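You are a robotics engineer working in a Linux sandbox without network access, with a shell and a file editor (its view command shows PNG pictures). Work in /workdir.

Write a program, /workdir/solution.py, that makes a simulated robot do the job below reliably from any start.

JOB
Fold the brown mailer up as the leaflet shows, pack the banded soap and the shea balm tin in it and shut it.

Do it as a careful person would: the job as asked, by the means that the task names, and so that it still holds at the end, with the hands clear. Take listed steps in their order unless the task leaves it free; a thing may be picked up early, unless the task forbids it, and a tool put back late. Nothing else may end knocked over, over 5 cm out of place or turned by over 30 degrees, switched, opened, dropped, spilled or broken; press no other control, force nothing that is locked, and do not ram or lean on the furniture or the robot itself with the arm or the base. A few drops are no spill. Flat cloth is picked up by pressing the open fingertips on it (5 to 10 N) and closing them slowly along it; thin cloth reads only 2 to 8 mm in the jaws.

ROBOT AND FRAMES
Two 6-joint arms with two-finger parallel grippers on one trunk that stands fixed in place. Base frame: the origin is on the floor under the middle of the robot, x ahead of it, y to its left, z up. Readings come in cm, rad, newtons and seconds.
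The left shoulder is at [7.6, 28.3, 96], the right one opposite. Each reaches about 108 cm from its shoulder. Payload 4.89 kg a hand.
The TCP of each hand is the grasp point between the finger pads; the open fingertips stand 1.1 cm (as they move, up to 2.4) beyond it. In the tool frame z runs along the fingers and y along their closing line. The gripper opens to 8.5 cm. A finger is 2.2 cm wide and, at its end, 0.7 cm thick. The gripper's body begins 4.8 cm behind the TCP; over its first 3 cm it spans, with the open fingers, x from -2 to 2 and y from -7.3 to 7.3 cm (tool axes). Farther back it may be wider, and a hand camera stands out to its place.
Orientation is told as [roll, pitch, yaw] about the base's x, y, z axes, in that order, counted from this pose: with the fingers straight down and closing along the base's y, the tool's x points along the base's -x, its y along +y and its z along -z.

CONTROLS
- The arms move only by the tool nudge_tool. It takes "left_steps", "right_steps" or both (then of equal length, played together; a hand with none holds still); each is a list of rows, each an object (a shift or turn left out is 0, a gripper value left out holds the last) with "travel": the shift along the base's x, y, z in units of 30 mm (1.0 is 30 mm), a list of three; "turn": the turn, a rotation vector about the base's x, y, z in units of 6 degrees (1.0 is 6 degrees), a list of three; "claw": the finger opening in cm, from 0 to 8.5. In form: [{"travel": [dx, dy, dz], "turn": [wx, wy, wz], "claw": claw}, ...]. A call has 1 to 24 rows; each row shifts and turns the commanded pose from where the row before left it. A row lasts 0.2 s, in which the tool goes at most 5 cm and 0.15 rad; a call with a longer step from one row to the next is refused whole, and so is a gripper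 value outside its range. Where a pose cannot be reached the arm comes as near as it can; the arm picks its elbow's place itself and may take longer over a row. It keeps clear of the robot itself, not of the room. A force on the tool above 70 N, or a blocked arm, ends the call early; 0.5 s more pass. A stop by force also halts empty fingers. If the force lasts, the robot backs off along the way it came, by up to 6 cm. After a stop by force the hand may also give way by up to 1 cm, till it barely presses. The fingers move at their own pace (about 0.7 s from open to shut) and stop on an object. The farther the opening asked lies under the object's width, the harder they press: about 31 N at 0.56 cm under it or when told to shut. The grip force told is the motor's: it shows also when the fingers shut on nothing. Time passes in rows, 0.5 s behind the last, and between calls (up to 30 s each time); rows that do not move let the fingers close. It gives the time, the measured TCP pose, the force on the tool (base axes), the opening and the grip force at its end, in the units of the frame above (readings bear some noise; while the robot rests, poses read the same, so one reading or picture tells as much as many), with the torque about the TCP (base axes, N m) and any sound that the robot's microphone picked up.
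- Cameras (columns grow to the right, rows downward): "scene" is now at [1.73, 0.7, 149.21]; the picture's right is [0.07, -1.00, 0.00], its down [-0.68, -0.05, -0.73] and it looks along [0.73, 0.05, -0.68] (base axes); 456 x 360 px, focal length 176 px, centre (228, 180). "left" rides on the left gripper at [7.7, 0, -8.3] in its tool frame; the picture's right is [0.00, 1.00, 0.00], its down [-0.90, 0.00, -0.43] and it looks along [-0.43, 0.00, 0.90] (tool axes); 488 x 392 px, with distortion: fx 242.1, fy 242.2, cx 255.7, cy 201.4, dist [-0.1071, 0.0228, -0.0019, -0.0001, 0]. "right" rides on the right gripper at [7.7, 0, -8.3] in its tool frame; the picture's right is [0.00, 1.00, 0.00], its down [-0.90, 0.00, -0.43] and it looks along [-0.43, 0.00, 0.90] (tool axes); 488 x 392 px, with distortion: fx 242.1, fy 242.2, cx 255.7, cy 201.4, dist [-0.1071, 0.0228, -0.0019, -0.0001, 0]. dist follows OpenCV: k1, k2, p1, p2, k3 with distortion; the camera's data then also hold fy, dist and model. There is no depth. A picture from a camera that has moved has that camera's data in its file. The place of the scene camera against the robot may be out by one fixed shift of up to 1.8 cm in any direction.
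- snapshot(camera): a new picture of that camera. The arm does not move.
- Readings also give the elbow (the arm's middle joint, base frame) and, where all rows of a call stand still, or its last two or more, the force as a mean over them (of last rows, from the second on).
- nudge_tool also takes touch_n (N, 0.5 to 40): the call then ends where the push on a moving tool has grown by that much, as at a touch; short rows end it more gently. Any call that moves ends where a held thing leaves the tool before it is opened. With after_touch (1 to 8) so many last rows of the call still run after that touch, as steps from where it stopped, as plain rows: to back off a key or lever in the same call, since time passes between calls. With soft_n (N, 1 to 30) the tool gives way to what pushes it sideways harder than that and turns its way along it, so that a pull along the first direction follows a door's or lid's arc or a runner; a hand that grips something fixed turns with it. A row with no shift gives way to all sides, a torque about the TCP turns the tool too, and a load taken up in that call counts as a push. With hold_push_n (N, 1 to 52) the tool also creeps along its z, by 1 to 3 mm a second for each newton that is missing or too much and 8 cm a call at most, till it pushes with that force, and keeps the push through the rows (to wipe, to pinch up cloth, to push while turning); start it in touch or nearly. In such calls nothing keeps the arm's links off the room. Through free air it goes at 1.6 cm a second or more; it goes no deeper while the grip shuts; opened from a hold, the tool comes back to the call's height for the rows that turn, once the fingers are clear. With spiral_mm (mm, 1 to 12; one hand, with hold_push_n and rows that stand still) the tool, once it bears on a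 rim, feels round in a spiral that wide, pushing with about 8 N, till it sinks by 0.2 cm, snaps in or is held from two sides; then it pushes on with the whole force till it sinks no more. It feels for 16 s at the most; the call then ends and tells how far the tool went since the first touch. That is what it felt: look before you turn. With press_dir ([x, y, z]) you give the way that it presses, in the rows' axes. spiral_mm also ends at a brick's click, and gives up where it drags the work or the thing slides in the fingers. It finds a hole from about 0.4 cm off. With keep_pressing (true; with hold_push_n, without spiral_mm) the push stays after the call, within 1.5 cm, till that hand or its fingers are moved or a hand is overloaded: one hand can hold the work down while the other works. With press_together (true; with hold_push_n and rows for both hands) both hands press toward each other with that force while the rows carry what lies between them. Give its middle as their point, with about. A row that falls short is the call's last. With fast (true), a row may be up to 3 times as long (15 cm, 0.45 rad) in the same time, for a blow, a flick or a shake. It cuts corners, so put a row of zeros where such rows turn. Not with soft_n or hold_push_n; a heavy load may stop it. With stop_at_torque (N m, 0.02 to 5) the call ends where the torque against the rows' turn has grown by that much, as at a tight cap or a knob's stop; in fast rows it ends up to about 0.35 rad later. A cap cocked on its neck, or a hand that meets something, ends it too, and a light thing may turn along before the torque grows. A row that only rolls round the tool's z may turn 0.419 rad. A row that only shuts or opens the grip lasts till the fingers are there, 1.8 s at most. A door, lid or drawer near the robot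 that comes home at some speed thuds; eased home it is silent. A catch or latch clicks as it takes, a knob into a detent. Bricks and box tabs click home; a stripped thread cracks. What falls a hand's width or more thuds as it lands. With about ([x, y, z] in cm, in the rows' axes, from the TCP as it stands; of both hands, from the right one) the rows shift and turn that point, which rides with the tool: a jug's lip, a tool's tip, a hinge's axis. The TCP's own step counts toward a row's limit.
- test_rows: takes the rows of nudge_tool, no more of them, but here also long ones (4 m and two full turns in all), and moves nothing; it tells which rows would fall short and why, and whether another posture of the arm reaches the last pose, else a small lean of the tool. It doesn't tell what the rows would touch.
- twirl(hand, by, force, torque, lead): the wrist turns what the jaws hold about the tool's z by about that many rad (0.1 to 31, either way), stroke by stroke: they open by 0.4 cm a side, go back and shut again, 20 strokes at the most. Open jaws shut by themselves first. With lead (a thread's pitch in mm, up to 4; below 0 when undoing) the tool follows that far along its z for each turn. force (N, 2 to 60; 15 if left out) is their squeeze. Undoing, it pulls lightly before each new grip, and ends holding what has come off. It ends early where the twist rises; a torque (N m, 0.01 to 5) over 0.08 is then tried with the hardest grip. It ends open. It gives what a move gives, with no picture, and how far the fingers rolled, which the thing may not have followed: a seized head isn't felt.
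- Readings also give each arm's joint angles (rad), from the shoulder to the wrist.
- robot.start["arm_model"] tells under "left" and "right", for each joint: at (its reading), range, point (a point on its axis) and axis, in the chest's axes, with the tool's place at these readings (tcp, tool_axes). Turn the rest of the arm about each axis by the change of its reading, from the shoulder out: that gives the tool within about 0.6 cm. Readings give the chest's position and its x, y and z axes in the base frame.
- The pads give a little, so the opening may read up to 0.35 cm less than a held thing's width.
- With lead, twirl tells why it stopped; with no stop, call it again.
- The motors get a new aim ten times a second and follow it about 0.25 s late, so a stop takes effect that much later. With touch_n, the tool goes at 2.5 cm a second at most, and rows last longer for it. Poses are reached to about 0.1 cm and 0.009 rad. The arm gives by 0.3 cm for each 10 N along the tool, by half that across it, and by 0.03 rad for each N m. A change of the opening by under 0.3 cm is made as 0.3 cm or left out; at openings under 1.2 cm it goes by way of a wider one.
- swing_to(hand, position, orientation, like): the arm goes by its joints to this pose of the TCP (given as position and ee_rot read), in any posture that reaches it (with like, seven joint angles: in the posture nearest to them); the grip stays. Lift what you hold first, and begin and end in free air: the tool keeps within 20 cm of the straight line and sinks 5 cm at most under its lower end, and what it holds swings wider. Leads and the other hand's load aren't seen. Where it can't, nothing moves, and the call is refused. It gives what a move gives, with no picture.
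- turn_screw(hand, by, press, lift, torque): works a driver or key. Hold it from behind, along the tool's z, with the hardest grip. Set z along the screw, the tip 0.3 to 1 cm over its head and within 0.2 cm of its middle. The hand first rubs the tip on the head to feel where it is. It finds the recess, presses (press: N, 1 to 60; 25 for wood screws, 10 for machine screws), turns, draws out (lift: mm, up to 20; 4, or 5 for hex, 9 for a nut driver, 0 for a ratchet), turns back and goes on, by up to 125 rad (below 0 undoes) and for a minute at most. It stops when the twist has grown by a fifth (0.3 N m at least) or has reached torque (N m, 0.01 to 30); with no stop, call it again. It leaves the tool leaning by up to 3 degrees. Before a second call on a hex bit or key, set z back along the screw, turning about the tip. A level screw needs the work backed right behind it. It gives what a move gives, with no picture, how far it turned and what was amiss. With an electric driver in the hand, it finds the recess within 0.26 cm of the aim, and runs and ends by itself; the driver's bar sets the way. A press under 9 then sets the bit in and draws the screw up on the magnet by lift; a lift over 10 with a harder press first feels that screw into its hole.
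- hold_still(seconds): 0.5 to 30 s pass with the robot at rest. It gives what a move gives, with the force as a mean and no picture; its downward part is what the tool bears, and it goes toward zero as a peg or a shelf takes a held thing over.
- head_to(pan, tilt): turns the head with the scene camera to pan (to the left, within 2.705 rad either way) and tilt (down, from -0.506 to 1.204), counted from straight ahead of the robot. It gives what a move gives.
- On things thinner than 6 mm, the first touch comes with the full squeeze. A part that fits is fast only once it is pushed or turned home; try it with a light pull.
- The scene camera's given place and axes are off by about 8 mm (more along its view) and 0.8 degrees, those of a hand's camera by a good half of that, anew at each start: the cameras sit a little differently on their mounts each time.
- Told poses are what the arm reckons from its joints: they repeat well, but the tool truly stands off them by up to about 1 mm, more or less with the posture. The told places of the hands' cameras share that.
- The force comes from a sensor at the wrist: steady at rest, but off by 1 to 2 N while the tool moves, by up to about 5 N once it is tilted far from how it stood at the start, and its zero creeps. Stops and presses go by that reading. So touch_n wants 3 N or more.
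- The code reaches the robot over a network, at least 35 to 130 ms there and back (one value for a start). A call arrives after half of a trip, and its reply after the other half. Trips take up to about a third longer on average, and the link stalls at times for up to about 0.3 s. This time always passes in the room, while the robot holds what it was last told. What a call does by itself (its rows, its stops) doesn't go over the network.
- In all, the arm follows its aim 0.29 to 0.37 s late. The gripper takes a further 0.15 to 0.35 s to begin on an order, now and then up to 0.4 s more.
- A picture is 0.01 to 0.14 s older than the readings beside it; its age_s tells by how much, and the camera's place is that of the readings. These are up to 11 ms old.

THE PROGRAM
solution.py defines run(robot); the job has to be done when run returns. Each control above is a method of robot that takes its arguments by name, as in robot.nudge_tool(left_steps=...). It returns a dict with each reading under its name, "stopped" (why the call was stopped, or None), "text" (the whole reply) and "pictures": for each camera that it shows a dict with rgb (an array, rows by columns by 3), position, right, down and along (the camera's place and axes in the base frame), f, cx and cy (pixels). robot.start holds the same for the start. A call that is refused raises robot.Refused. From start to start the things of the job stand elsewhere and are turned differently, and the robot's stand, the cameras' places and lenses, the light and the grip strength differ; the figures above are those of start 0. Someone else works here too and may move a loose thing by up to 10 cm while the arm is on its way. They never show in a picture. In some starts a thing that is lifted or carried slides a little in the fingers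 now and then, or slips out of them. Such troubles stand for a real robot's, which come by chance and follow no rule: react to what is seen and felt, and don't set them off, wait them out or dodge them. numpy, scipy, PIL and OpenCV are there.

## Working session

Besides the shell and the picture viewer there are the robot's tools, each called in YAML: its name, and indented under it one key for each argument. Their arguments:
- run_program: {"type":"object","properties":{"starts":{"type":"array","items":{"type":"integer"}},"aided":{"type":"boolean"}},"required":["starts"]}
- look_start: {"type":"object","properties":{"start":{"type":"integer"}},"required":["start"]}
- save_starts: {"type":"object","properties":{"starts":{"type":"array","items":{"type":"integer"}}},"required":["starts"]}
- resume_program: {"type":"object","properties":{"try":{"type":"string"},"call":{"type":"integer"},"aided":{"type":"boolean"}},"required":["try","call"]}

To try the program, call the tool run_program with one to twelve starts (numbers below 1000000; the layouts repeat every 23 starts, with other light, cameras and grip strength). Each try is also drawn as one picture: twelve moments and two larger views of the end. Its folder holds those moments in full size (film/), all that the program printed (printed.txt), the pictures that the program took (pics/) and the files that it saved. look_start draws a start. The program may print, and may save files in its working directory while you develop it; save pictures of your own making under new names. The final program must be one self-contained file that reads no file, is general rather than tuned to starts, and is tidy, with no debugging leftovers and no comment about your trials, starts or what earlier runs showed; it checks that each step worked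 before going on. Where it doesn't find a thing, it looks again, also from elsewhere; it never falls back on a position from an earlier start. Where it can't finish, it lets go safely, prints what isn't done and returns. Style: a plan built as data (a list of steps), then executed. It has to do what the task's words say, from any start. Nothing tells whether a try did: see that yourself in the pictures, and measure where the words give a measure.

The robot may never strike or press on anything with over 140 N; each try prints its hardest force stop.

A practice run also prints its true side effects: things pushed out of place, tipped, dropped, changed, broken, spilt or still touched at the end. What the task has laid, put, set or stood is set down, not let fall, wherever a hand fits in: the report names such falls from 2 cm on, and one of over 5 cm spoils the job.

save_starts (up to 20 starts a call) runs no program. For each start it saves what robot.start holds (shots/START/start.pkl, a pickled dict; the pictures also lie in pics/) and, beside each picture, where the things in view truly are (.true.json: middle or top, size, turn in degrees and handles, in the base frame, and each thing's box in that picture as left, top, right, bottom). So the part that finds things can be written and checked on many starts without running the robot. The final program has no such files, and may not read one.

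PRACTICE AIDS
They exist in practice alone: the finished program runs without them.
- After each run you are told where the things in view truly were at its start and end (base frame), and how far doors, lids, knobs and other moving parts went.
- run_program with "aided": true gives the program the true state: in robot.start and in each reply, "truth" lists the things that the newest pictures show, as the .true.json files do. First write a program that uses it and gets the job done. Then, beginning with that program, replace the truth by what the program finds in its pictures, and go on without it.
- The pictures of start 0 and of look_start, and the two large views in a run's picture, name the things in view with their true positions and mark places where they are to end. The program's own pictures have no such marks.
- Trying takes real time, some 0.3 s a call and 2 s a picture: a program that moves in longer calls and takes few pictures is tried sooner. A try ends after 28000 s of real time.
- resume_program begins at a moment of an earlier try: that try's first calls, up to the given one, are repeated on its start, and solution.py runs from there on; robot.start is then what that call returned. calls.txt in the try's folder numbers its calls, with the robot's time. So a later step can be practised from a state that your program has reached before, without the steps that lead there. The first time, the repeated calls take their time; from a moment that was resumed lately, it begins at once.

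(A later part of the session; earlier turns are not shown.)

```bash
cd /workdir && cat src/a_geometry.py src/c_arms.py
```

```text
"""Fold the brown mailer, pack the banded soap and the shea balm tin in it and shut it.

Lengths are in cm and angles in degrees. Folds are written in the mailer's frame: the origin lies
under the middle of its base, v runs toward the lid, z up, and u from the side of the NEAR hand,
which has the shorter way to the work, to the side of the FAR hand.
"""
import re
from contextlib import suppress
from itertools import product
from typing import Callable, NamedTuple

import cv2
import numpy as np
from scipy.optimize import least_squares
from scipy.spatial import KDTree
from scipy.spatial.transform import Rotation


class Trouble(Exception):
    """A step did not come out as it should."""


def require(condition, complaint):
    if not condition:
        raise Trouble(complaint)


# ---------------------------------------------------------------- geometry

X, Y, Z = np.eye(3)
NEAR, FAR = SIDES = (-1, 1)


def vec(*values):
    return np.array(values, float)


def unit(vectors):
    return vectors / (np.linalg.norm(vectors, axis=-1, keepdims=True) + 1e-12)


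def sin(angle):
    return np.sin(np.radians(angle))


def cos(angle):
    return np.cos(np.radians(angle))


def heading(angle):
    return vec(cos(angle), sin(angle), 0)


def bearing(vector):
    return np.degrees(np.arctan2(vector[1], vector[0]))


def span(vectors):
    """Level length."""
    return np.hypot(vectors[..., 0], vectors[..., 1])


def sweep(start, end, step):
    """Even values from start to end, at most step apart."""
    return np.linspace(start, end, int(np.ceil(abs(end - start) / step)) + 1)


def shift(*offset):
    matrix = np.eye(4)
    matrix[:3, 3] = offset
    return matrix


def turn(axis, angle, centre=np.zeros(3)):
    matrix = np.eye(4)
    matrix[:3, :3] = cv2.Rodrigues(np.radians(angle) * axis)[0]
    matrix[:3, 3] = centre - matrix[:3, :3] @ centre
    return matrix


def part_of(change, share):
    """A share of a level shift and turn."""
    return shift(*share * change[:3, 3]) @ turn(Z, share * bearing(change[:, 0]))


def apart(frame, other):
    """How far two level frames differ, at the length of a finger from their origins."""
    change = np.linalg.inv(frame) @ other
    return span(change[:3, 3]) + abs(bearing(change[:, 0])) / 8


def mirror(side):
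    return np.diag([side, 1.0, 1.0, 1.0])


def apply(matrix, points):
    return points @ matrix[:3, :3].T + matrix[:3, 3]


def pointing(along, camera_side):
    """Tool axes from the way the fingers point and the side the camera is on."""
    return np.column_stack([camera_side, np.cross(along, camera_side), along])


def leaning(toward, tilt, camera_side):
    """Tool axes of a hand that points down, with its wrist leaning toward a bearing."""
    return turn(heading(toward + 90), tilt)[:3, :3] @ pointing(-Z, heading(camera_side))


def finger_overhang(claw):
    """How far the fingertips stand beyond the TCP at this opening."""
    return np.sqrt(5.7 ** 2 - (claw / 2 - 0.6) ** 2) - 3.28


class Pose(NamedTuple):
    """A hand: the point midway between its fingertips, its tool axes and its opening."""
    tip: np.ndarray
    axes: np.ndarray
    claw: float = 0.0

    @property
    def tcp(self):
        return self.tip - finger_overhang(self.claw) * self.axes[:, 2]

    def via(self, matrix):
        handedness = np.sign(np.linalg.det(matrix))
        axes = matrix[:3, :3] @ self.axes * [1, handedness, 1]
        return Pose(apply(matrix, self.tip), axes, self.claw)

    def moved(self, *offset):
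        return self._replace(tip=self.tip + offset)

    def backed(self, distance):
        return self.moved(*-distance * self.axes[:, 2])

    def opened(self, claw):
        """Another opening, with the tips kept in place."""
        return self._replace(claw=claw)

    def gaping(self, claw):
        """Another opening, with the TCP kept in place."""
        return self.opened(claw).backed(finger_overhang(self.claw) - finger_overhang(claw))


# ---------------------------------------------------------------- the mailer's cut

CARD = 0.3
WALL_HINGE, WALL_END = 5.15, 10.95
TUCK_HINGE, TUCK_END = 20.9, 25.9
SIDE_HINGE, TOP_HINGE, INNER_HINGE, SIDE_END = 8.8, 14.6, 15.25, 20.75
EAR_HINGE, EAR_END = 8.5, 13.1
WING_HINGE, WING_END = 7.7, 12.45


class Panel(NamedTuple):
    """A piece of card. Its hinge joins its first and last corner; outward points away from it."""
    parent: object
    outward: np.ndarray
    corners: np.ndarray


def cut_panels():
    def across(parent, outward, *half):
        return Panel(parent, outward, vec(*half, *[(-u, v) for u, v in half[::-1]]))

    def along(parent, side, *half):
        return flap(parent, side, 1, *half, *[(u, -v) for u, v in half[::-1]])

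    def flap(parent, side, end, *corners):
        return Panel(parent, side * X, vec(*corners) * [side, end])

    ear = (EAR_HINGE, 5.45), (EAR_END, 5.45), (EAR_END, 9.15), (10.6, 10.6), (EAR_HINGE, 10.6)
    wing = ((WING_HINGE, 11.1), (9.75, 12.0), (11.35, 13.5), (WING_END, 15.4), (WING_END, 18.4),
            (WING_HINGE, 20.1))
    panels = {
        "base": across(None, Y, (SIDE_HINGE, -WALL_HINGE), (SIDE_HINGE, WALL_HINGE)),
        "front": across("base", -Y, (EAR_HINGE, -WALL_HINGE), (EAR_HINGE, -WALL_END)),
        "back": across("base", Y, (EAR_HINGE, WALL_HINGE), (EAR_HINGE, WALL_END)),
        "lid": across("back", Y, (WING_HINGE, WALL_END), (WING_HINGE, TUCK_HINGE)),
        "tuck": across("lid", Y, (7.15, TUCK_HINGE), (7.15, 24.1), (6.6, 25.35), (5.35, TUCK_END)),
    }
    for side in SIDES:
        panels["outer", side] = along("base", side, (SIDE_HINGE, WALL_HINGE), (TOP_HINGE, WALL_HINGE))
        panels["top", side] = along(("outer", side), side, (TOP_HINGE, 4.8), (INNER_HINGE, 4.8))
        panels["inner", side] = along(("top", side), side, (INNER_HINGE, 4.8), (SIDE_END, 4.55))
        panels["front ear", side] = flap("front", side, -1, *ear)
        panels["back ear", side] = flap("back", side, 1, *ear)
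        panels["wing", side] = flap("lid", side, 1, *wing)
    return panels


PANELS = cut_panels()


def lifted(points, height):
    return np.insert(points, 2, height, axis=-1)


def folding(name, angles):
    """What the folds do to a panel of the flat blank."""
    parent, outward, corners = PANELS[name]
    if parent is None:
        return np.eye(4)
    hinge = vec(outward[1], -outward[0], 0)
    return folding(parent, angles) @ turn(hinge, angles.get(name, 0), vec(*corners[0], CARD / 2))


def placing(state):
    """From the mailer's frame to the robot's. A state holds its place and its folds' angles."""
    origin = shift(state["x"], state["y"], state["z"])
    return origin @ turn(Z, state["yaw"]) @ mirror(state["handedness"])


def rim_of(panel):
    """Points along a panel's edges other than its hinge, and the outward normals there."""
    points, normals = [], []
    corners = lifted(panel.corners, CARD / 2)
    for start, end in zip(corners, corners[1:]):
        normal = unit(np.cross(end - start, Z))
        normal *= np.sign(normal @ (start - corners.mean(axis=0)))
        for share in sweep(0, 1, 0.45 / span(end - start))[1:-1]:
            points.append(start + share * (end - start))
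            normals.append(normal)
    return np.array(points), np.array(normals)


RIMS = {name: rim_of(panel) for name, panel in PANELS.items()}


# ---------------------------------------------------------------- moving

HANDS = ("left", "right")
HAND_DOWN = np.diag([-1.0, 1.0, -1.0])
HAND_CAMERA = vec(7.7, 0, -8.3)
CLEAR_SIGHT = vec(-sin(11), 0, cos(11))
ARM_LENGTH, ARM_OFFSET, WRIST_LINK, TOOL_LENGTH = 81.7, 13.4, 10.0, 24.2
ROLL_LIMIT, MOST_SLACK = 170, 63
ROWS_PER_CALL, ROW_TURN = 24, 8.0


class Posture(NamedTuple):
    """An arm at a pose: the reach it has left, its last joint's angle, and where its wrist is."""
    slack: float
    roll: float
    wrist: np.ndarray


def turn_vector(start, end):
    return Rotation.from_matrix(end @ start.T).as_rotvec(degrees=True)


class Arms:
    """Moves the hands through poses that are given in the robot's frame."""

    def __init__(self, robot):
        self.robot, self.reply = robot, robot.start
        self.shoulders = {
            hand: np.add(self.reply["chest position"], self.reply["arm_model"][hand]["point"][0])
            for hand in HANDS}
        self.aim = {hand: self.measured(hand, min(self.width(hand), 8.5)) for hand in HANDS}
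        self.casts = {}
        self.clicks = 0

    def width(self, hand):
        return self.reply[hand + "_gripper_width"]

    def force(self, hand):
        return vec(*self.reply[hand + "_force"])

    def measured(self, hand, claw):
        axes = Rotation.from_euler("xyz", self.reply[hand + "_ee_rot"]).as_matrix() @ HAND_DOWN
        return Pose(vec(*self.reply[hand + "_position"]), axes, claw).backed(-finger_overhang(claw))

    def posture(self, hand, pose):
        along, inward = pose.axes[:, 2], -1 if hand == "left" else 1
        centre = pose.tcp - TOOL_LENGTH * along - self.shoulders[hand]
        swing = bearing(centre) - inward * np.degrees(np.arcsin(min(1, ARM_OFFSET / span(centre))))
        link = unit(np.cross(along, heading(swing + 90)))
        knuckle = centre - WRIST_LINK * link
        forearm = knuckle - inward * ARM_OFFSET * heading(swing + 90)
        return Posture(ARM_LENGTH - np.linalg.norm(forearm), -bearing(-link @ pose.axes),
                       self.shoulders[hand] + vec(centre, knuckle, forearm))

    def rolls(self, hand, way):
        """The last joint's angles along a way."""
        return np.unwrap([self.posture(hand, pose).roll for pose in way], period=360)

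    def can_roll(self, hand, way):
        return abs(self.rolls(hand, way)).max() < ROLL_LIMIT

    def within_reach(self, hand, pose):
        """A pose, leaned about its tip if it lies a little too far from the shoulder or too near."""
        axis = heading(bearing(self.shoulders[hand] - pose.tip) + 90)
        step = 1 if self.posture(hand, pose).slack < MOST_SLACK else -2
        for count in range(9):
            leaned = pose.via(turn(axis, count * step, pose.tip))
            if 0.5 < self.posture(hand, leaned).slack < MOST_SLACK:
                break
        return leaned

    def blend(self, hand, start, end):
        """The poses from start to end as a function of 0..1, and the angle that they turn by.

        The hand rolls whichever way keeps the last joint within its range."""
        normal = np.cross(start.axes[:, 2], end.axes[:, 2])
        tilt = bearing((start.axes[:, 2] @ end.axes[:, 2], np.linalg.norm(normal)))
        roll = turn_vector(turn(unit(normal), tilt)[:3, :3] @ start.axes, end.axes) @ end.axes[:, 2]

        def at(share):
            axes = turn(unit(normal), share * tilt)[:3, :3] @ start.axes @ turn(Z, share * roll)[:3, :3]
            tcp = start.tcp + share * (end.tcp - start.tcp)
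            return Pose(tcp, axes, end.claw).backed(-finger_overhang(end.claw))

        roll -= 360 * round(self.rolls(hand, map(at, sweep(0, 1, 0.25)))[-1] / 360)
        return at, np.hypot(tilt, roll)

    def tracks(self, ways, stride):
        """One pose for each row and hand. A hand without a way keeps its aim, and so its push."""
        tracks = {hand: [self.aim[hand]] for hand in HANDS}
        for goals in zip(*ways.values()):
            starts = {hand: tracks[hand][-1] for hand in HANDS}
            ends = {**starts, **dict(zip(ways, map(self.within_reach, ways, goals)))}
            blends = {hand: self.blend(hand, starts[hand], ends[hand]) for hand in HANDS}
            length = max(np.linalg.norm(ends[hand].tcp - starts[hand].tcp) for hand in HANDS)
            angle = max(angle for _, angle in blends.values())
            for share in sweep(0, 1, 1 / max(length / stride, angle / ROW_TURN, 1))[1:]:
                for hand, (at, _) in blends.items():
                    tracks[hand].append(at(share))
        return {hand: track[1:] for hand, track in tracks.items()}

    def rows(self, hand, track):
        rows = []
        for start, end in zip([self.aim[hand], *track], track):
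            rows.append({"travel": ((end.tcp - start.tcp) / 3).tolist(),
                         "turn": (turn_vector(start.axes, end.axes) / 6).tolist()})
            if end.claw != start.claw:
                rows[-1]["claw"] = float(end.claw)
        return rows

    def move(self, ways, stride=3.5, **options):
        """Take each hand through its list of poses; tell whether a touch ended that early."""
        tracks, done = self.tracks(ways, stride), 0
        while done < len(tracks["left"]):
            part = {hand: track[done:done + ROWS_PER_CALL] for hand, track in tracks.items()}
            rows = {hand + "_steps": self.rows(hand, part[hand]) for hand in HANDS}
            self.take(self.robot.nudge_tool(**rows, **options))
            stopped, text = self.reply["stopped"], self.reply["text"]
            if not stopped and "reach" not in text:
                self.aim = {hand: part[hand][-1] for hand in HANDS}
                done += ROWS_PER_CALL
                continue
            named_row = re.search(r"row (\d+)", text)
            row = int(named_row.group(1)) - 1 if named_row else len(part["left"]) - 1
            self.aim = {hand: self.measured(hand, part[hand][row].claw) for hand in HANDS}
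            require(stopped, "a pose is out of reach")
            if "as much as was" in stopped:
                return True
            require("left the tool" in stopped, stopped)
            done += row
        return False

    def wait(self, seconds):
        self.take(self.robot.hold_still(seconds=seconds))

    def take(self, reply):
        self.reply = reply
        self.clicks += "click" in reply["text"]

    def renew_aim(self, hand):
        """Take the reading of a hand that hangs free for its aim, so that no errors add up."""
        self.aim[hand] = self.measured(hand, self.aim[hand].claw)

    def snap(self, camera):
        shot = self.robot.snapshot(camera=camera)["pictures"][camera]
        picture = Picture(shot, self.casts.get(camera))
        self.casts[camera] = picture.cast
        return picture

    def viewpoint(self, hand, target, distance, camera_side, least_tilt=0):
        """The steepest pose within reach from which the hand's camera sees a target well."""
        toward = bearing(self.shoulders[hand] - target)
        for tilt, aside in product(range(least_tilt, 65, 5), (0, 30, -30, 60, -60)):
            axes = leaning(toward + aside, tilt, camera_side)
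            pose = Pose(target - axes @ (distance * CLEAR_SIGHT + HAND_CAMERA), axes).backed(-2.4)
            slack, _, wrist = self.posture(hand, pose)
            if 1.5 < slack < MOST_SLACK and span(wrist[0] - self.shoulders[hand]) > 27:
                return pose
        raise Trouble("no view is within reach")
```

```bash
cd /workdir && cat src/d_job.py
```

```text
# ---------------------------------------------------------------- what is known as the job goes on

class Item(NamedTuple):
    """A thing to pack. Its grips are (closing direction from its yaw, width)."""
    name: str
    look: Look
    radius: float
    grips: tuple
    side: int


SOAP = Item("the banded soap", BAND, 4.1, ((90, 5.0), (270, 5.0), (0, 6.6), (180, 6.6)), FAR)
TIN = Item("the shea balm tin", LABEL, 2.3, tuple((way, 4.6) for way in range(0, 360, 20)), NEAR)
ITEMS = (TIN, SOAP)
GOOD_MATCH = 0.5


class Job:
    def __init__(self, robot):
        self.robot, self.arms = robot, Arms(robot)
        self.hands = dict(zip(SIDES, HANDS))
        self.state = {}        # the mailer's place and folds, and the near camera's mount
        self.table = None      # the table's frame, with x from NEAR to FAR
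        self.work = None       # where the mailer is to be folded, in the table's frame
        self.station = None    # where it was last put, in the table's frame
        self.top_span = None   # the stretch of the table's x that is known to have a top
        self.free_span = None  # the part of that stretch which other things leave free
        self.items = {}        # where each item was last seen
        self.carrying = False  # whether the near hand has an item
        self.holder = None     # the side whose hand has hold of the mailer

    @property
    def frame(self):
        return placing(self.state)

    @property
    def near(self):
        return self.hands[NEAR]

    def here(self, side):
        return self.arms.aim[self.hands[side]].via(np.linalg.inv(self.frame))

    def width(self, side):
        return self.arms.width(self.hands[side])

    def push(self, side):
        """How hard that side's hand presses down."""
        return self.arms.force(self.hands[side])[2]

    def move_both(self, ways, **options):
        ways = {self.hands[side]: [pose.via(self.frame) for pose in way] for side, way in ways.items()}
        return self.arms.move(ways, **options)

    def move(self, side, way, **options):
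        return self.move_both({side: way}, **options)

    def work_side(self, side, way, **options):
        """Make a move that is written for the FAR side on either side."""
        return self.move(side, [pose.via(mirror(side)) for pose in way], **options)

    def approach(self, side, way):
        """Go along a way that should be clear, and take its last leg gently."""
        self.move(side, way[:-1])
        require(not self.move(side, way[-1:], touch_n=10), "the fingers came down on something")

    def set_claw(self, side, claw):
        self.move(side, [self.here(side).gaping(claw)])

    def look(self, target, distance, camera_side, side=NEAR, least_tilt=0):
        """Rise, go to where a point of the robot's frame is in view, and take a picture."""
        hand = self.hands[side]
        start, view = self.arms.aim[hand], self.arms.viewpoint(hand, target, distance, camera_side, least_tilt)
        rise = max(0, 0.6 * (view.tip[2] - start.tip[2]))
        raised = start.moved(0, 0, rise)
        way = [raised, view] if self.arms.posture(hand, raised).slack > 1 else [view]
        self.arms.move({hand: way + [view]}, stride=4.5)
        self.arms.renew_aim(hand)
        return self.arms.snap(hand)

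    def look_at_mailer(self, point, distance, camera_side, **options):
        camera_side = bearing(self.frame[:3, :3] @ heading(camera_side))
        return self.look(apply(self.frame, vec(*point)), distance, camera_side, **options)

    def look_at_table(self, x, y, distance):
        return self.look(apply(self.table, vec(x, y, 0)), distance, bearing(-self.table[:3, 1]))

    def state_for(self, side):
        """The state that goes with that side's camera; only the near one's mount is measured."""
        return {key: value for key, value in self.state.items() if side == NEAR or key not in MOUNT}

    def sees_unmoved(self, side, **folds):
        return not has_moved(self.arms.snap(self.hands[side]), {**self.state_for(side), **folds})

    def at_station(self):
        return self.station is None or apart(self.frame, self.table @ self.station) < 2

    def on_table(self, points):
        return apply(np.linalg.inv(self.table), points)


def rest_hand(job, side):
    """Draw a hand back toward its shoulder, out of the other's way."""
    hand = job.hands[side]
    shoulder = job.arms.shoulders[hand]
    outward = bearing(job.arms.aim[hand].tip - shoulder)
    pose = Pose(shoulder + 37 * heading(outward) + 6 * Z, leaning(0, 0, outward + 180))
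    job.arms.move({hand: [pose]}, stride=4.5)


# ---------------------------------------------------------------- steps: taking stock

def spot_blank(job):
    """Find the flat mailer with the head camera and give the hands their parts."""
    picture = Picture(job.robot.start["pictures"]["scene"])
    for pan in (0, 0.6, -0.6, None):
        finds = [search(picture, BLANK, vec(65, 0, height), 70, {}) for height in range(60, 96, 5)]
        best = max(finds, key=lambda find: find.score)
        if best.score > GOOD_MATCH:
            break
        require(pan is not None, "the mailer is not to be seen")
        for side in SIDES:
            rest_hand(job, side)
        job.robot.head_to(pan=pan, tilt=0.8)
        picture = job.arms.snap("scene")
    hands = sorted(HANDS, key=lambda hand: span(job.arms.shoulders[hand] - best.place))
    job.hands = dict(zip(SIDES, hands))
    job.state = dict(zip("xyz", best.place), yaw=best.yaw, handedness=1 if job.near == "left" else -1)
    rest_hand(job, FAR)


def refind_blank(job):
    """Find the flat mailer from above, wherever it has got to."""
    for camera_side in (270, 200, 340):
        picture = job.look_at_mailer((0, 4, 0), 48, camera_side)
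        best = search(picture, BLANK, job.frame[:3, 3], 16, job.state)
        if best.score > GOOD_MATCH:
            state = {**job.state, "x": best.place[0], "y": best.place[1], "yaw": best.yaw}
            free = PLACE if MOUNT[0] in state else (*PLACE, "z")
            job.state = fit_finely([picture], fit_roughly(picture, state, free), free)
            return picture
    raise Trouble("the mailer is not to be seen")


def refind_mailer(job, camera_side=215, least_tilt=0):
    """Measure anew where the partly folded mailer stands."""
    for distance in (38, 46):
        picture = job.look_at_mailer((0, 2, 5), distance, camera_side, least_tilt=least_tilt)
        job.state = fit_mailer(picture, job.state, {"lid": 10}, {"lid": 50})
        if Edges(picture, job.state, 3).agreement(job.state) > 0.5:
            return picture
    raise Trouble("the mailer does not look as it should")


def survey(job):
    """Measure the mailer, the camera's mount and the table from three views and one touch."""
    pictures = [refind_blank(job), job.look_at_mailer((-6, 9, 0), 34, 180),
                job.look_at_mailer((6, -2, 0), 34, 345)]
    job.state = fit_finely(pictures, job.state, (*PLACE, "z", *MOUNT))
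    agreements = [Edges(picture, job.state, 3).agreement(job.state) for picture in pictures]
    require(min(agreements) > 0.5, "the views of the mailer disagree")
    job.table = find_table_edge(pictures, job.state, vec(*job.arms.shoulders.values()))
    job.table = job.table @ mirror(job.state["handedness"])
    picture = overview(job)
    choose_work_place(job, picture)
    job.state["z"] = job.table[2, 3] = feel_table(job, parking_spot(job, TIN, picture))
    job.state = fit_finely(pictures, job.state, (*PLACE, *MOUNT))


def feel_table(job, spot):
    pose = Pose(spot, leaning(0, 0, bearing(-job.table[:3, 1])))
    job.arms.move({job.near: [pose.moved(0, 0, 14), pose.moved(0, 0, 5), pose.moved(0, 0, 3)]})
    touched = job.arms.move({job.near: [pose.moved(0, 0, -2)]}, stride=0.22, touch_n=4)
    height = job.arms.aim[job.near].tip[2]
    job.arms.move({job.near: [pose.moved(0, 0, 12)]})
    require(touched and abs(height - spot[2]) < 1.6, "the table is not where it was seen")
    return height


WORK_YAWS, WORK_DEPTHS = (-30, 25), (8.5, 5.0)
FOR_NEAR_SIDE = (-30, 0), (8.5, 10)
FOR_FAR_SIDE = (-50, -5), (8, 11)
FOR_PACKING = (-30, 0), (10.4, 12)


def choose_work_place(job, picture):
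    """A place that suits both arms and lets the front wall jut out over the table's edge."""
    def between(marks):
        return max(marks[marks < -15], default=xs[0]), min(marks[marks > 15], default=xs[-1])

    xs = sweep(-60, 60, 0.5)
    strips = apply(job.table, level_mesh(xs, sweep(3, 35, 0.5)).swapaxes(0, 1))
    brightness = picture.at(strips, job.state)[..., 2]
    left, right = between(xs[((brightness < -0.85) & (brightness > 1.9 * DARK)).mean(axis=1) > 0.5])
    first, last = between(xs[-np.sign(xs) * brightening(picture, strips, job.state) > 0.6])
    job.free_span = max(left, first), min(right, last)
    job.top_span = first if first > left + 4 else left - 7, last if last < right - 4 else right + 7
    shoulders = job.on_table(vec(*[job.arms.shoulders[job.hands[side]] for side in SIDES]))

    def place_at(x):
        ways = shoulders - (x, 7, 0)
        yaw = np.clip(bearing(ways[1]) + 62, *WORK_YAWS)
        elbow_room = min(x - left, right - x) - 34 * cos(min(yaw, 0))
        cramp = -min(elbow_room, x - first - 22, last - x - 22, 0)
        cost = span(ways).max() + 0.15 * abs(x) + 5 * cramp + 2 * max(yaw - bearing(ways[0]) - 128, 0)
        return cost, shift(x, np.interp(yaw, WORK_YAWS, WORK_DEPTHS), 0) @ turn(Z, yaw)

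    job.work = min(map(place_at, sweep(-26, 26, 1)), key=lambda option: option[0])[1]


def by_yaw(job, *values):
    """A value that depends on how the work place is turned against the table's edge."""
    return np.interp(bearing(job.work[:, 0]), WORK_YAWS, values)


def station(job, yaws, depths):
    """Another place for the mailer, in the table's frame, at the same stretch of the table."""
    return shift(job.work[0, 3], by_yaw(job, *depths), 0) @ turn(Z, by_yaw(job, *yaws))


# ---------------------------------------------------------------- steps: the soap and the tin

OUTLINE = np.vstack([points for points, _ in RIMS.values()])
SIDE_LANE = vec(*product(range(-32, 33), [0], [0]), *product((-18, 18), range(-10, 11), [0]))
WING_LANE = vec(*product(range(-24, 8), (16, 20), [0]))
ITEM_SPACING, CARRY_HEIGHT = 9.5, 3.6


def distance_to(points, others):
    return KDTree(others[:, :2]).query(points[..., :2])[0]


def hindrance(job, item, places):
    """How much an item at these places is in the way of the mailer or of the hands that fold it."""
    away = np.linalg.inv(job.table @ job.work) @ job.frame
    swept = [apply(job.work @ part_of(away, share), scale * OUTLINE)
             for share, scale in product(sweep(0, 1, 0.25), (1, 0.7, 0.4))]
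    lanes = [apply(job.work, WING_LANE), apply(station(job, *FOR_NEAR_SIDE), SIDE_LANE)]
    gaps = [distance_to(job.on_table(places), np.vstack(taken)) for taken in (swept, lanes)]
    return (2, 1) @ np.maximum(item.radius + 2.5 - vec(*gaps), 0)


def handy(job, place):
    """Whether the near hand can get over a place with its fingers straight down."""
    slack = job.arms.posture(job.near, Pose(place + 10 * Z, HAND_DOWN)).slack
    return 3 < slack < 56


def well_parked(job, item):
    find = job.items.get(item.name)
    return find and handy(job, find.place) and hindrance(job, item, find.place) < 1


def parking_spot(job, item, picture):
    """A bare spot that is out of the way, close at hand, and leaves one for the other item."""
    other, = [each for each in ITEMS if each is not item]
    grid = level_grid(vec(0, 25, 0), 50, 0.5)
    room = bare_room(picture, apply(job.table, grid), job.state)[::2, ::2].ravel()
    spots = grid[::2, ::2].reshape(-1, 3)
    x, depth, _ = spots.T
    gaps = [room - np.interp(depth, (38, 42), (4.5, 7.5)), depth - 7, 50 - depth,
            x - job.top_span[0] - 5.5, job.top_span[1] - x - 5.5]
    if other.name in job.items:
        gaps.append(span(spots - job.on_table(job.items[other.name].place)) - ITEM_SPACING)
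    cramp = -np.minimum(gaps, 0).sum(axis=0)
    cost = span(spots - apply(job.work, vec(-30, 10, 0))) - 2 * np.minimum(room, 7) + 40 * cramp
    spots = apply(job.table, spots)
    usable = [index for index in np.flatnonzero(cramp < 1.5) if handy(job, spots[index])]
    require(usable, "there is no free spot on the table")
    spots = spots[usable]
    cost = cost[usable] + 30 * hindrance(job, item, spots)
    if not well_parked(job, other):
        apart = span(spots[:, None] - spots) > ITEM_SPACING
        cost += 0.5 * np.where(apart, cost, np.inf).min(axis=1).clip(max=60)
    return spots[cost.argmin()]


def sight_item(job, item, picture, centre, radius):
    find = search(picture, item.look, centre, radius, job.state)
    if find.score > GOOD_MATCH and 0 < job.on_table(find.place)[1] < 56:
        job.items[item.name] = find
        return True
    return False


def overview(job):
    """A picture of the whole stretch of table, in which the items are sighted."""
    picture = job.look_at_table(0, 16, 58)
    for item in ITEMS:
        sight_item(job, item, picture, apply(job.table, vec(0, 10, 0)), 46)
    return picture


def locate_item(job, item):
    """Look closely where the item was last seen; failing that, look all over the table."""
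    for x in (None, 0, 22, -22):
        if x is not None:
            sight_item(job, item, job.look_at_table(x, 20, 52), apply(job.table, vec(x, 20, 0)), 36)
        if item.name in job.items:
            place = job.items[item.name].place
            picture = job.look(place, 28, bearing(job.arms.shoulders[job.near] - place))
            if sight_item(job, item, picture, place, 14):
                return job.items[item.name]
    raise Trouble(item.name + " is not to be seen")


def grasp_at(place, axes, width):
    """The grasp whose pads come down to just above the table, on either side of a place."""
    low_corner = 1.1 * axes[:, 0] * np.clip(-3 * axes[2, 0], -1, 1)
    return Pose(place + 0.45 * Z - low_corner, axes, width)


def strain(job, pose):
    """How unfit the near arm is for coming to a pose along its fingers; 0 if it does that well."""
    total = 0
    for stage in (pose, pose.backed(9)):
        slack, roll, wrist = job.arms.posture(job.near, stage)
        depth = job.on_table(wrist)[:, 1].max() - max(job.on_table(pose.tip)[1], 34)
        total += (4 * max(0, 1.2 - slack) + max(0, abs(roll) - ROLL_LIMIT) + 0.3 * max(0, depth)
                  + max(0, job.state["z"] + 9 - wrist[:, 2].min()))
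    return total


def best_grasp(job, item, find, grips):
    options = []
    for (way, width), skew, tilt in product(grips, (0, -10, 10), range(-60, 26, 5)):
        camera_side = find.yaw + way + skew + 90
        pose = grasp_at(find.place, leaning(camera_side, tilt, camera_side), width)
        roll = job.arms.posture(job.near, pose).roll
        awkward = abs(roll) / 200 + abs(tilt) / 20 + abs(skew) / 8 + width / 2
        options.append((strain(job, pose) + awkward, pose))
    return min(options, key=lambda option: option[0])[1]


def require_held(job, item, grasp):
    job.carrying = job.width(NEAR) > grasp.claw - 0.7
    require(abs(job.width(NEAR) - grasp.claw) < 0.7, item.name + " is not in the fingers")


def pick_up(job, item, grips):
    """Grip an item and see that it sits well in the fingers. Returns the grasp."""
    find = locate_item(job, item)
    grasp = best_grasp(job, item, find, grips)
    around = grasp.gaping(min(grasp.claw + 2.8, 8.5))
    job.arms.move({job.near: [around.backed(9).moved(0, 0, 3), around.backed(3).moved(0, 0, 1)]})
    job.arms.move({job.near: [around]}, stride=0.5, touch_n=8)
    require(job.arms.aim[job.near].tip[2] < around.tip[2] + 0.5, "the fingers came down on something")
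    job.set_claw(NEAR, grasp.claw - 1.3)
    require_held(job, item, grasp)
    require(sight_item(job, item, job.arms.snap(job.near), find.place, 5)
            and span(job.items[item.name].place - find.place) < 0.7, item.name + " is gripped askew")
    return grasp


def carry(job, item, way, all_clear=lambda: True):
    """Carry the held item along a way and set it down at its end, or else back at its start."""
    claw = job.arms.aim[job.near].claw
    for route in (way, way[::-1]):
        _, *stages, goal = [pose.gaping(claw) for pose in route]
        job.arms.move({job.near: stages}, stride=2.5)
        require_held(job, item, way[0])
        if route is not way or all_clear():
            lowering = {job.near: [goal, goal.moved(0, 0, -0.7)]}
            touched = job.arms.move(lowering, stride=0.45, touch_n=4)
            if touched and job.arms.aim[job.near].tip[2] < goal.tip[2] + 1.8:
                break
    job.set_claw(NEAR, min(way[0].claw + 1.0, 8.5))
    job.carrying = False
    job.arms.move({job.near: [job.arms.aim[job.near].backed(9)]}, stride=2)
    require(route is way, item.name + " found no rest where it was to go")


def park(job, item, spot):
    grasp = pick_up(job, item, item.grips)
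    find = job.items[item.name]
    roll = np.clip(job.arms.posture(job.near, grasp).roll, -140, 140)
    goal = min((grasp.via(shift(*spot - find.place) @ turn(Z, angle, find.place))
                for angle in range(-120, 121, 10)),
               key=lambda pose: strain(job, pose) + abs(job.arms.posture(job.near, pose).roll - roll) / 100)
    x, depth, _ = job.on_table(spot)
    gateway = apply(job.table, vec(np.clip(x, *job.free_span + vec(5.5, -5.5)), min(depth, 30), 0))
    over = goal.moved(0, 0, CARRY_HEIGHT)
    raised = grasp.backed(1).moved(0, 0, CARRY_HEIGHT - 1)
    carry(job, item, [grasp, raised, over.moved(*gateway - spot), over, goal])
    job.items[item.name] = find._replace(place=spot)
    require(sight_item(job, item, job.arms.snap(job.near), spot, 3), item.name + " is not where it was put")


def clear_away(job, items=ITEMS, far_off=2):
    """Move items to where they hinder less. To lie out of easy reach counts as far_off."""
    for item in items:
        place = locate_item(job, item).place
        if not well_parked(job, item):
            spot = parking_spot(job, item, overview(job))
            gain = hindrance(job, item, place) - hindrance(job, item, spot)
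            if gain + far_off * (not handy(job, place)) > 1:
                park(job, item, spot)


def lay_ready(job, items=ITEMS):
    clear_away(job, items, far_off=20)


def lies_inside(job, item):
    """Look into the open mailer for an item."""
    picture = refind_mailer(job, camera_side=270)
    find = search(picture, item.look, apply(job.frame, CARD * Z), 8, job.state)
    u, v, _ = apply(np.linalg.inv(job.frame), find.place)
    return find.score > 0.3 and abs(u) < 6 and abs(v) < 3.5


def pack(job, item):
    """Set an item down in its half of the mailer. The hand leans so that it clears the side wall."""
    if lies_inside(job, item):
        return
    if not handy(job, locate_item(job, item).place):
        lay_ready(job, [item])
    grasp = pick_up(job, item, [grip for grip in item.grips if grip[1] <= 5])
    u = apply(np.linalg.inv(job.frame), grasp.tip)[0]
    side, raised = np.sign(u), grasp.moved(0, 0, CARRY_HEIGHT)
    aside = raised.moved(*side * max(24 - abs(u), 0) * job.frame[:3, 0])
    upright = Pose(vec(20 * side, 0, 4), leaning(0, 0, 270), grasp.claw)
    goal = Pose(vec(3.3 * item.side, 0.2, 1.2), leaning(0, -12 * item.side, 270), grasp.claw)
    over = goal.backed(7.5)
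    way = [upright, upright.moved(-3 * side, -2, 4.5), over.moved(0, -2, 0), over, goal]
    carry(job, item, [grasp, raised, aside] + [pose.via(job.frame) for pose in way],
          all_clear=lambda: job.sees_unmoved(NEAR))
    job.move(NEAR, [job.here(NEAR).moved(0, -3, 3)])
    require(lies_inside(job, item), item.name + " is not in the mailer")


# ---------------------------------------------------------------- steps: sliding the blank

class Push(NamedTuple):
    """A fingertip in a notch of the blank turns it about a pivot; points are complex numbers."""
    notch: complex
    pivot: complex
    angle: float
    length: float


def possible_pushes():
    centre, gyration = 6.0j, 13.3
    pushes = []
    for u, v, slant, length in product((-1, 1), (-1, 1), (-45, -22, 0, 22, 45),
                                       (0.7, 1.4, 2.2, 3, 4, 5, 6.5, 8, 10, 12, 14)):
        notch = complex(u * EAR_END, v * WALL_HINGE)
        force = -complex(u, v) / np.sqrt(2) * np.exp(1j * np.radians(slant))
        spin = ((notch - centre).conjugate() * force).imag / gyration ** 2
        pivot = centre + 1j * force / spin
        pushes.append(Push(notch, pivot, np.sign(spin) * length / abs(notch - pivot), length))
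    return pushes


def next_push(job):
    """The first of the best two pushes toward the work place, or None if the blank is there."""
    pushes = possible_pushes()
    notches, pivots, angles, lengths = map(np.array, zip(*pushes))
    turns = np.exp(1j * angles)
    now = np.linalg.inv(job.table) @ job.frame
    place, facing = complex(*now[:2, 3]), complex(*now[:2, 0])

    def miss(places, facings):
        offset = places - complex(*job.work[:2, 3])
        twist = np.angle(facings / complex(*job.work[:2, 0]), deg=True)
        return np.sqrt((offset.imag / 0.6) ** 2 + (twist / 3) ** 2 + np.maximum(abs(offset.real) - 1.5, 0) ** 2)

    if miss(place, facing) < 1:
        return None
    places, facings = place + pivots * (1 - turns) * facing, facing * turns
    first = miss(places, facings)
    second = miss(places[:, None] + pivots * (1 - turns) * facings[:, None], facings[:, None] * turns)
    second[(places[:, None] + facings[:, None] * notches).imag < 2] = np.inf
    cost = np.minimum(first, (second + 0.02 * lengths).min(axis=1) + 0.5) + 0.02 * (lengths + first)
    outlines = places[:, None] + facings[:, None] * (OUTLINE @ (1, 1j, 0))
    gaps = [places.imag - 3.5, 10 * ((place + facing * notches).imag - 1.3), 39 - outlines.imag.max(axis=1),
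            outlines.real.min(axis=1) - job.free_span[0] - 1.5,
            job.free_span[1] - 1.5 - outlines.real.max(axis=1)]
    cost -= 10 * np.minimum(gaps, 0).sum(axis=0)
    gaps = [abs(outlines - job.on_table(job.items[item.name].place) @ (1, 1j, 0)).min(axis=1) - item.radius - 1
            for item in ITEMS]
    best = np.argmin(cost - 10 * np.minimum(gaps, 0).sum(axis=0))
    require(best == cost.argmin() or lengths[best] > 1, "the mailer's way is blocked")
    return pushes[best]


def pushing_ways(push, lean):
    """The fingers push with their narrow side and bear on the table, so as not to ride up."""
    notch, pivot = (vec(point.real, point.imag, 0) for point in push[:2])
    out = np.sign(notch)
    lengthwise = abs(notch - pivot)[0] > abs(notch - pivot)[1]
    half_size, camera_side = ((0.95, 1.1, 0), 270) if lengthwise else ((1.1, 0.95, 0), 180)
    finger = Pose(notch + out * half_size, leaning(0, 0, camera_side))
    heel = finger.tip - out * (0.7 if lengthwise else 1.1)
    finger = finger.via(turn(Y, -lean * out[0], heel)).moved(0, 0, -0.17)
    turns = [turn(Z, np.degrees(push.angle) * share, pivot) for share in sweep(0, 1, 1 / push.length)]
    return ([finger.moved(*0.6 * out + height * Z) for height in (9, 2, 0.8, 0, 0)],
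            [finger.via(matrix) for matrix in turns])


def slide_blank(job):
    """Slide the blank to the work place with a fingertip, looking again after each push."""
    def slack(ways):
        poses = [pose.via(job.frame) for way in ways for pose in way]
        return min(1, *[job.arms.posture(job.near, pose).slack for pose in poses])

    for _ in range(12):
        refind_blank(job)
        push = next_push(job)
        if push is None:
            job.station = np.linalg.inv(job.table) @ job.frame
            return
        way_in, stroke = max((pushing_ways(push, lean) for lean in range(0, 31, 5)), key=slack)
        job.move(NEAR, way_in)
        job.move(NEAR, stroke, touch_n=15)
        eased = job.here(NEAR).moved(*0.4 * unit(stroke[-2].tip - stroke[-1].tip))
        job.move(NEAR, [eased, eased.moved(0, 0, 6)])
    raise Trouble("the mailer does not slide into place")
```

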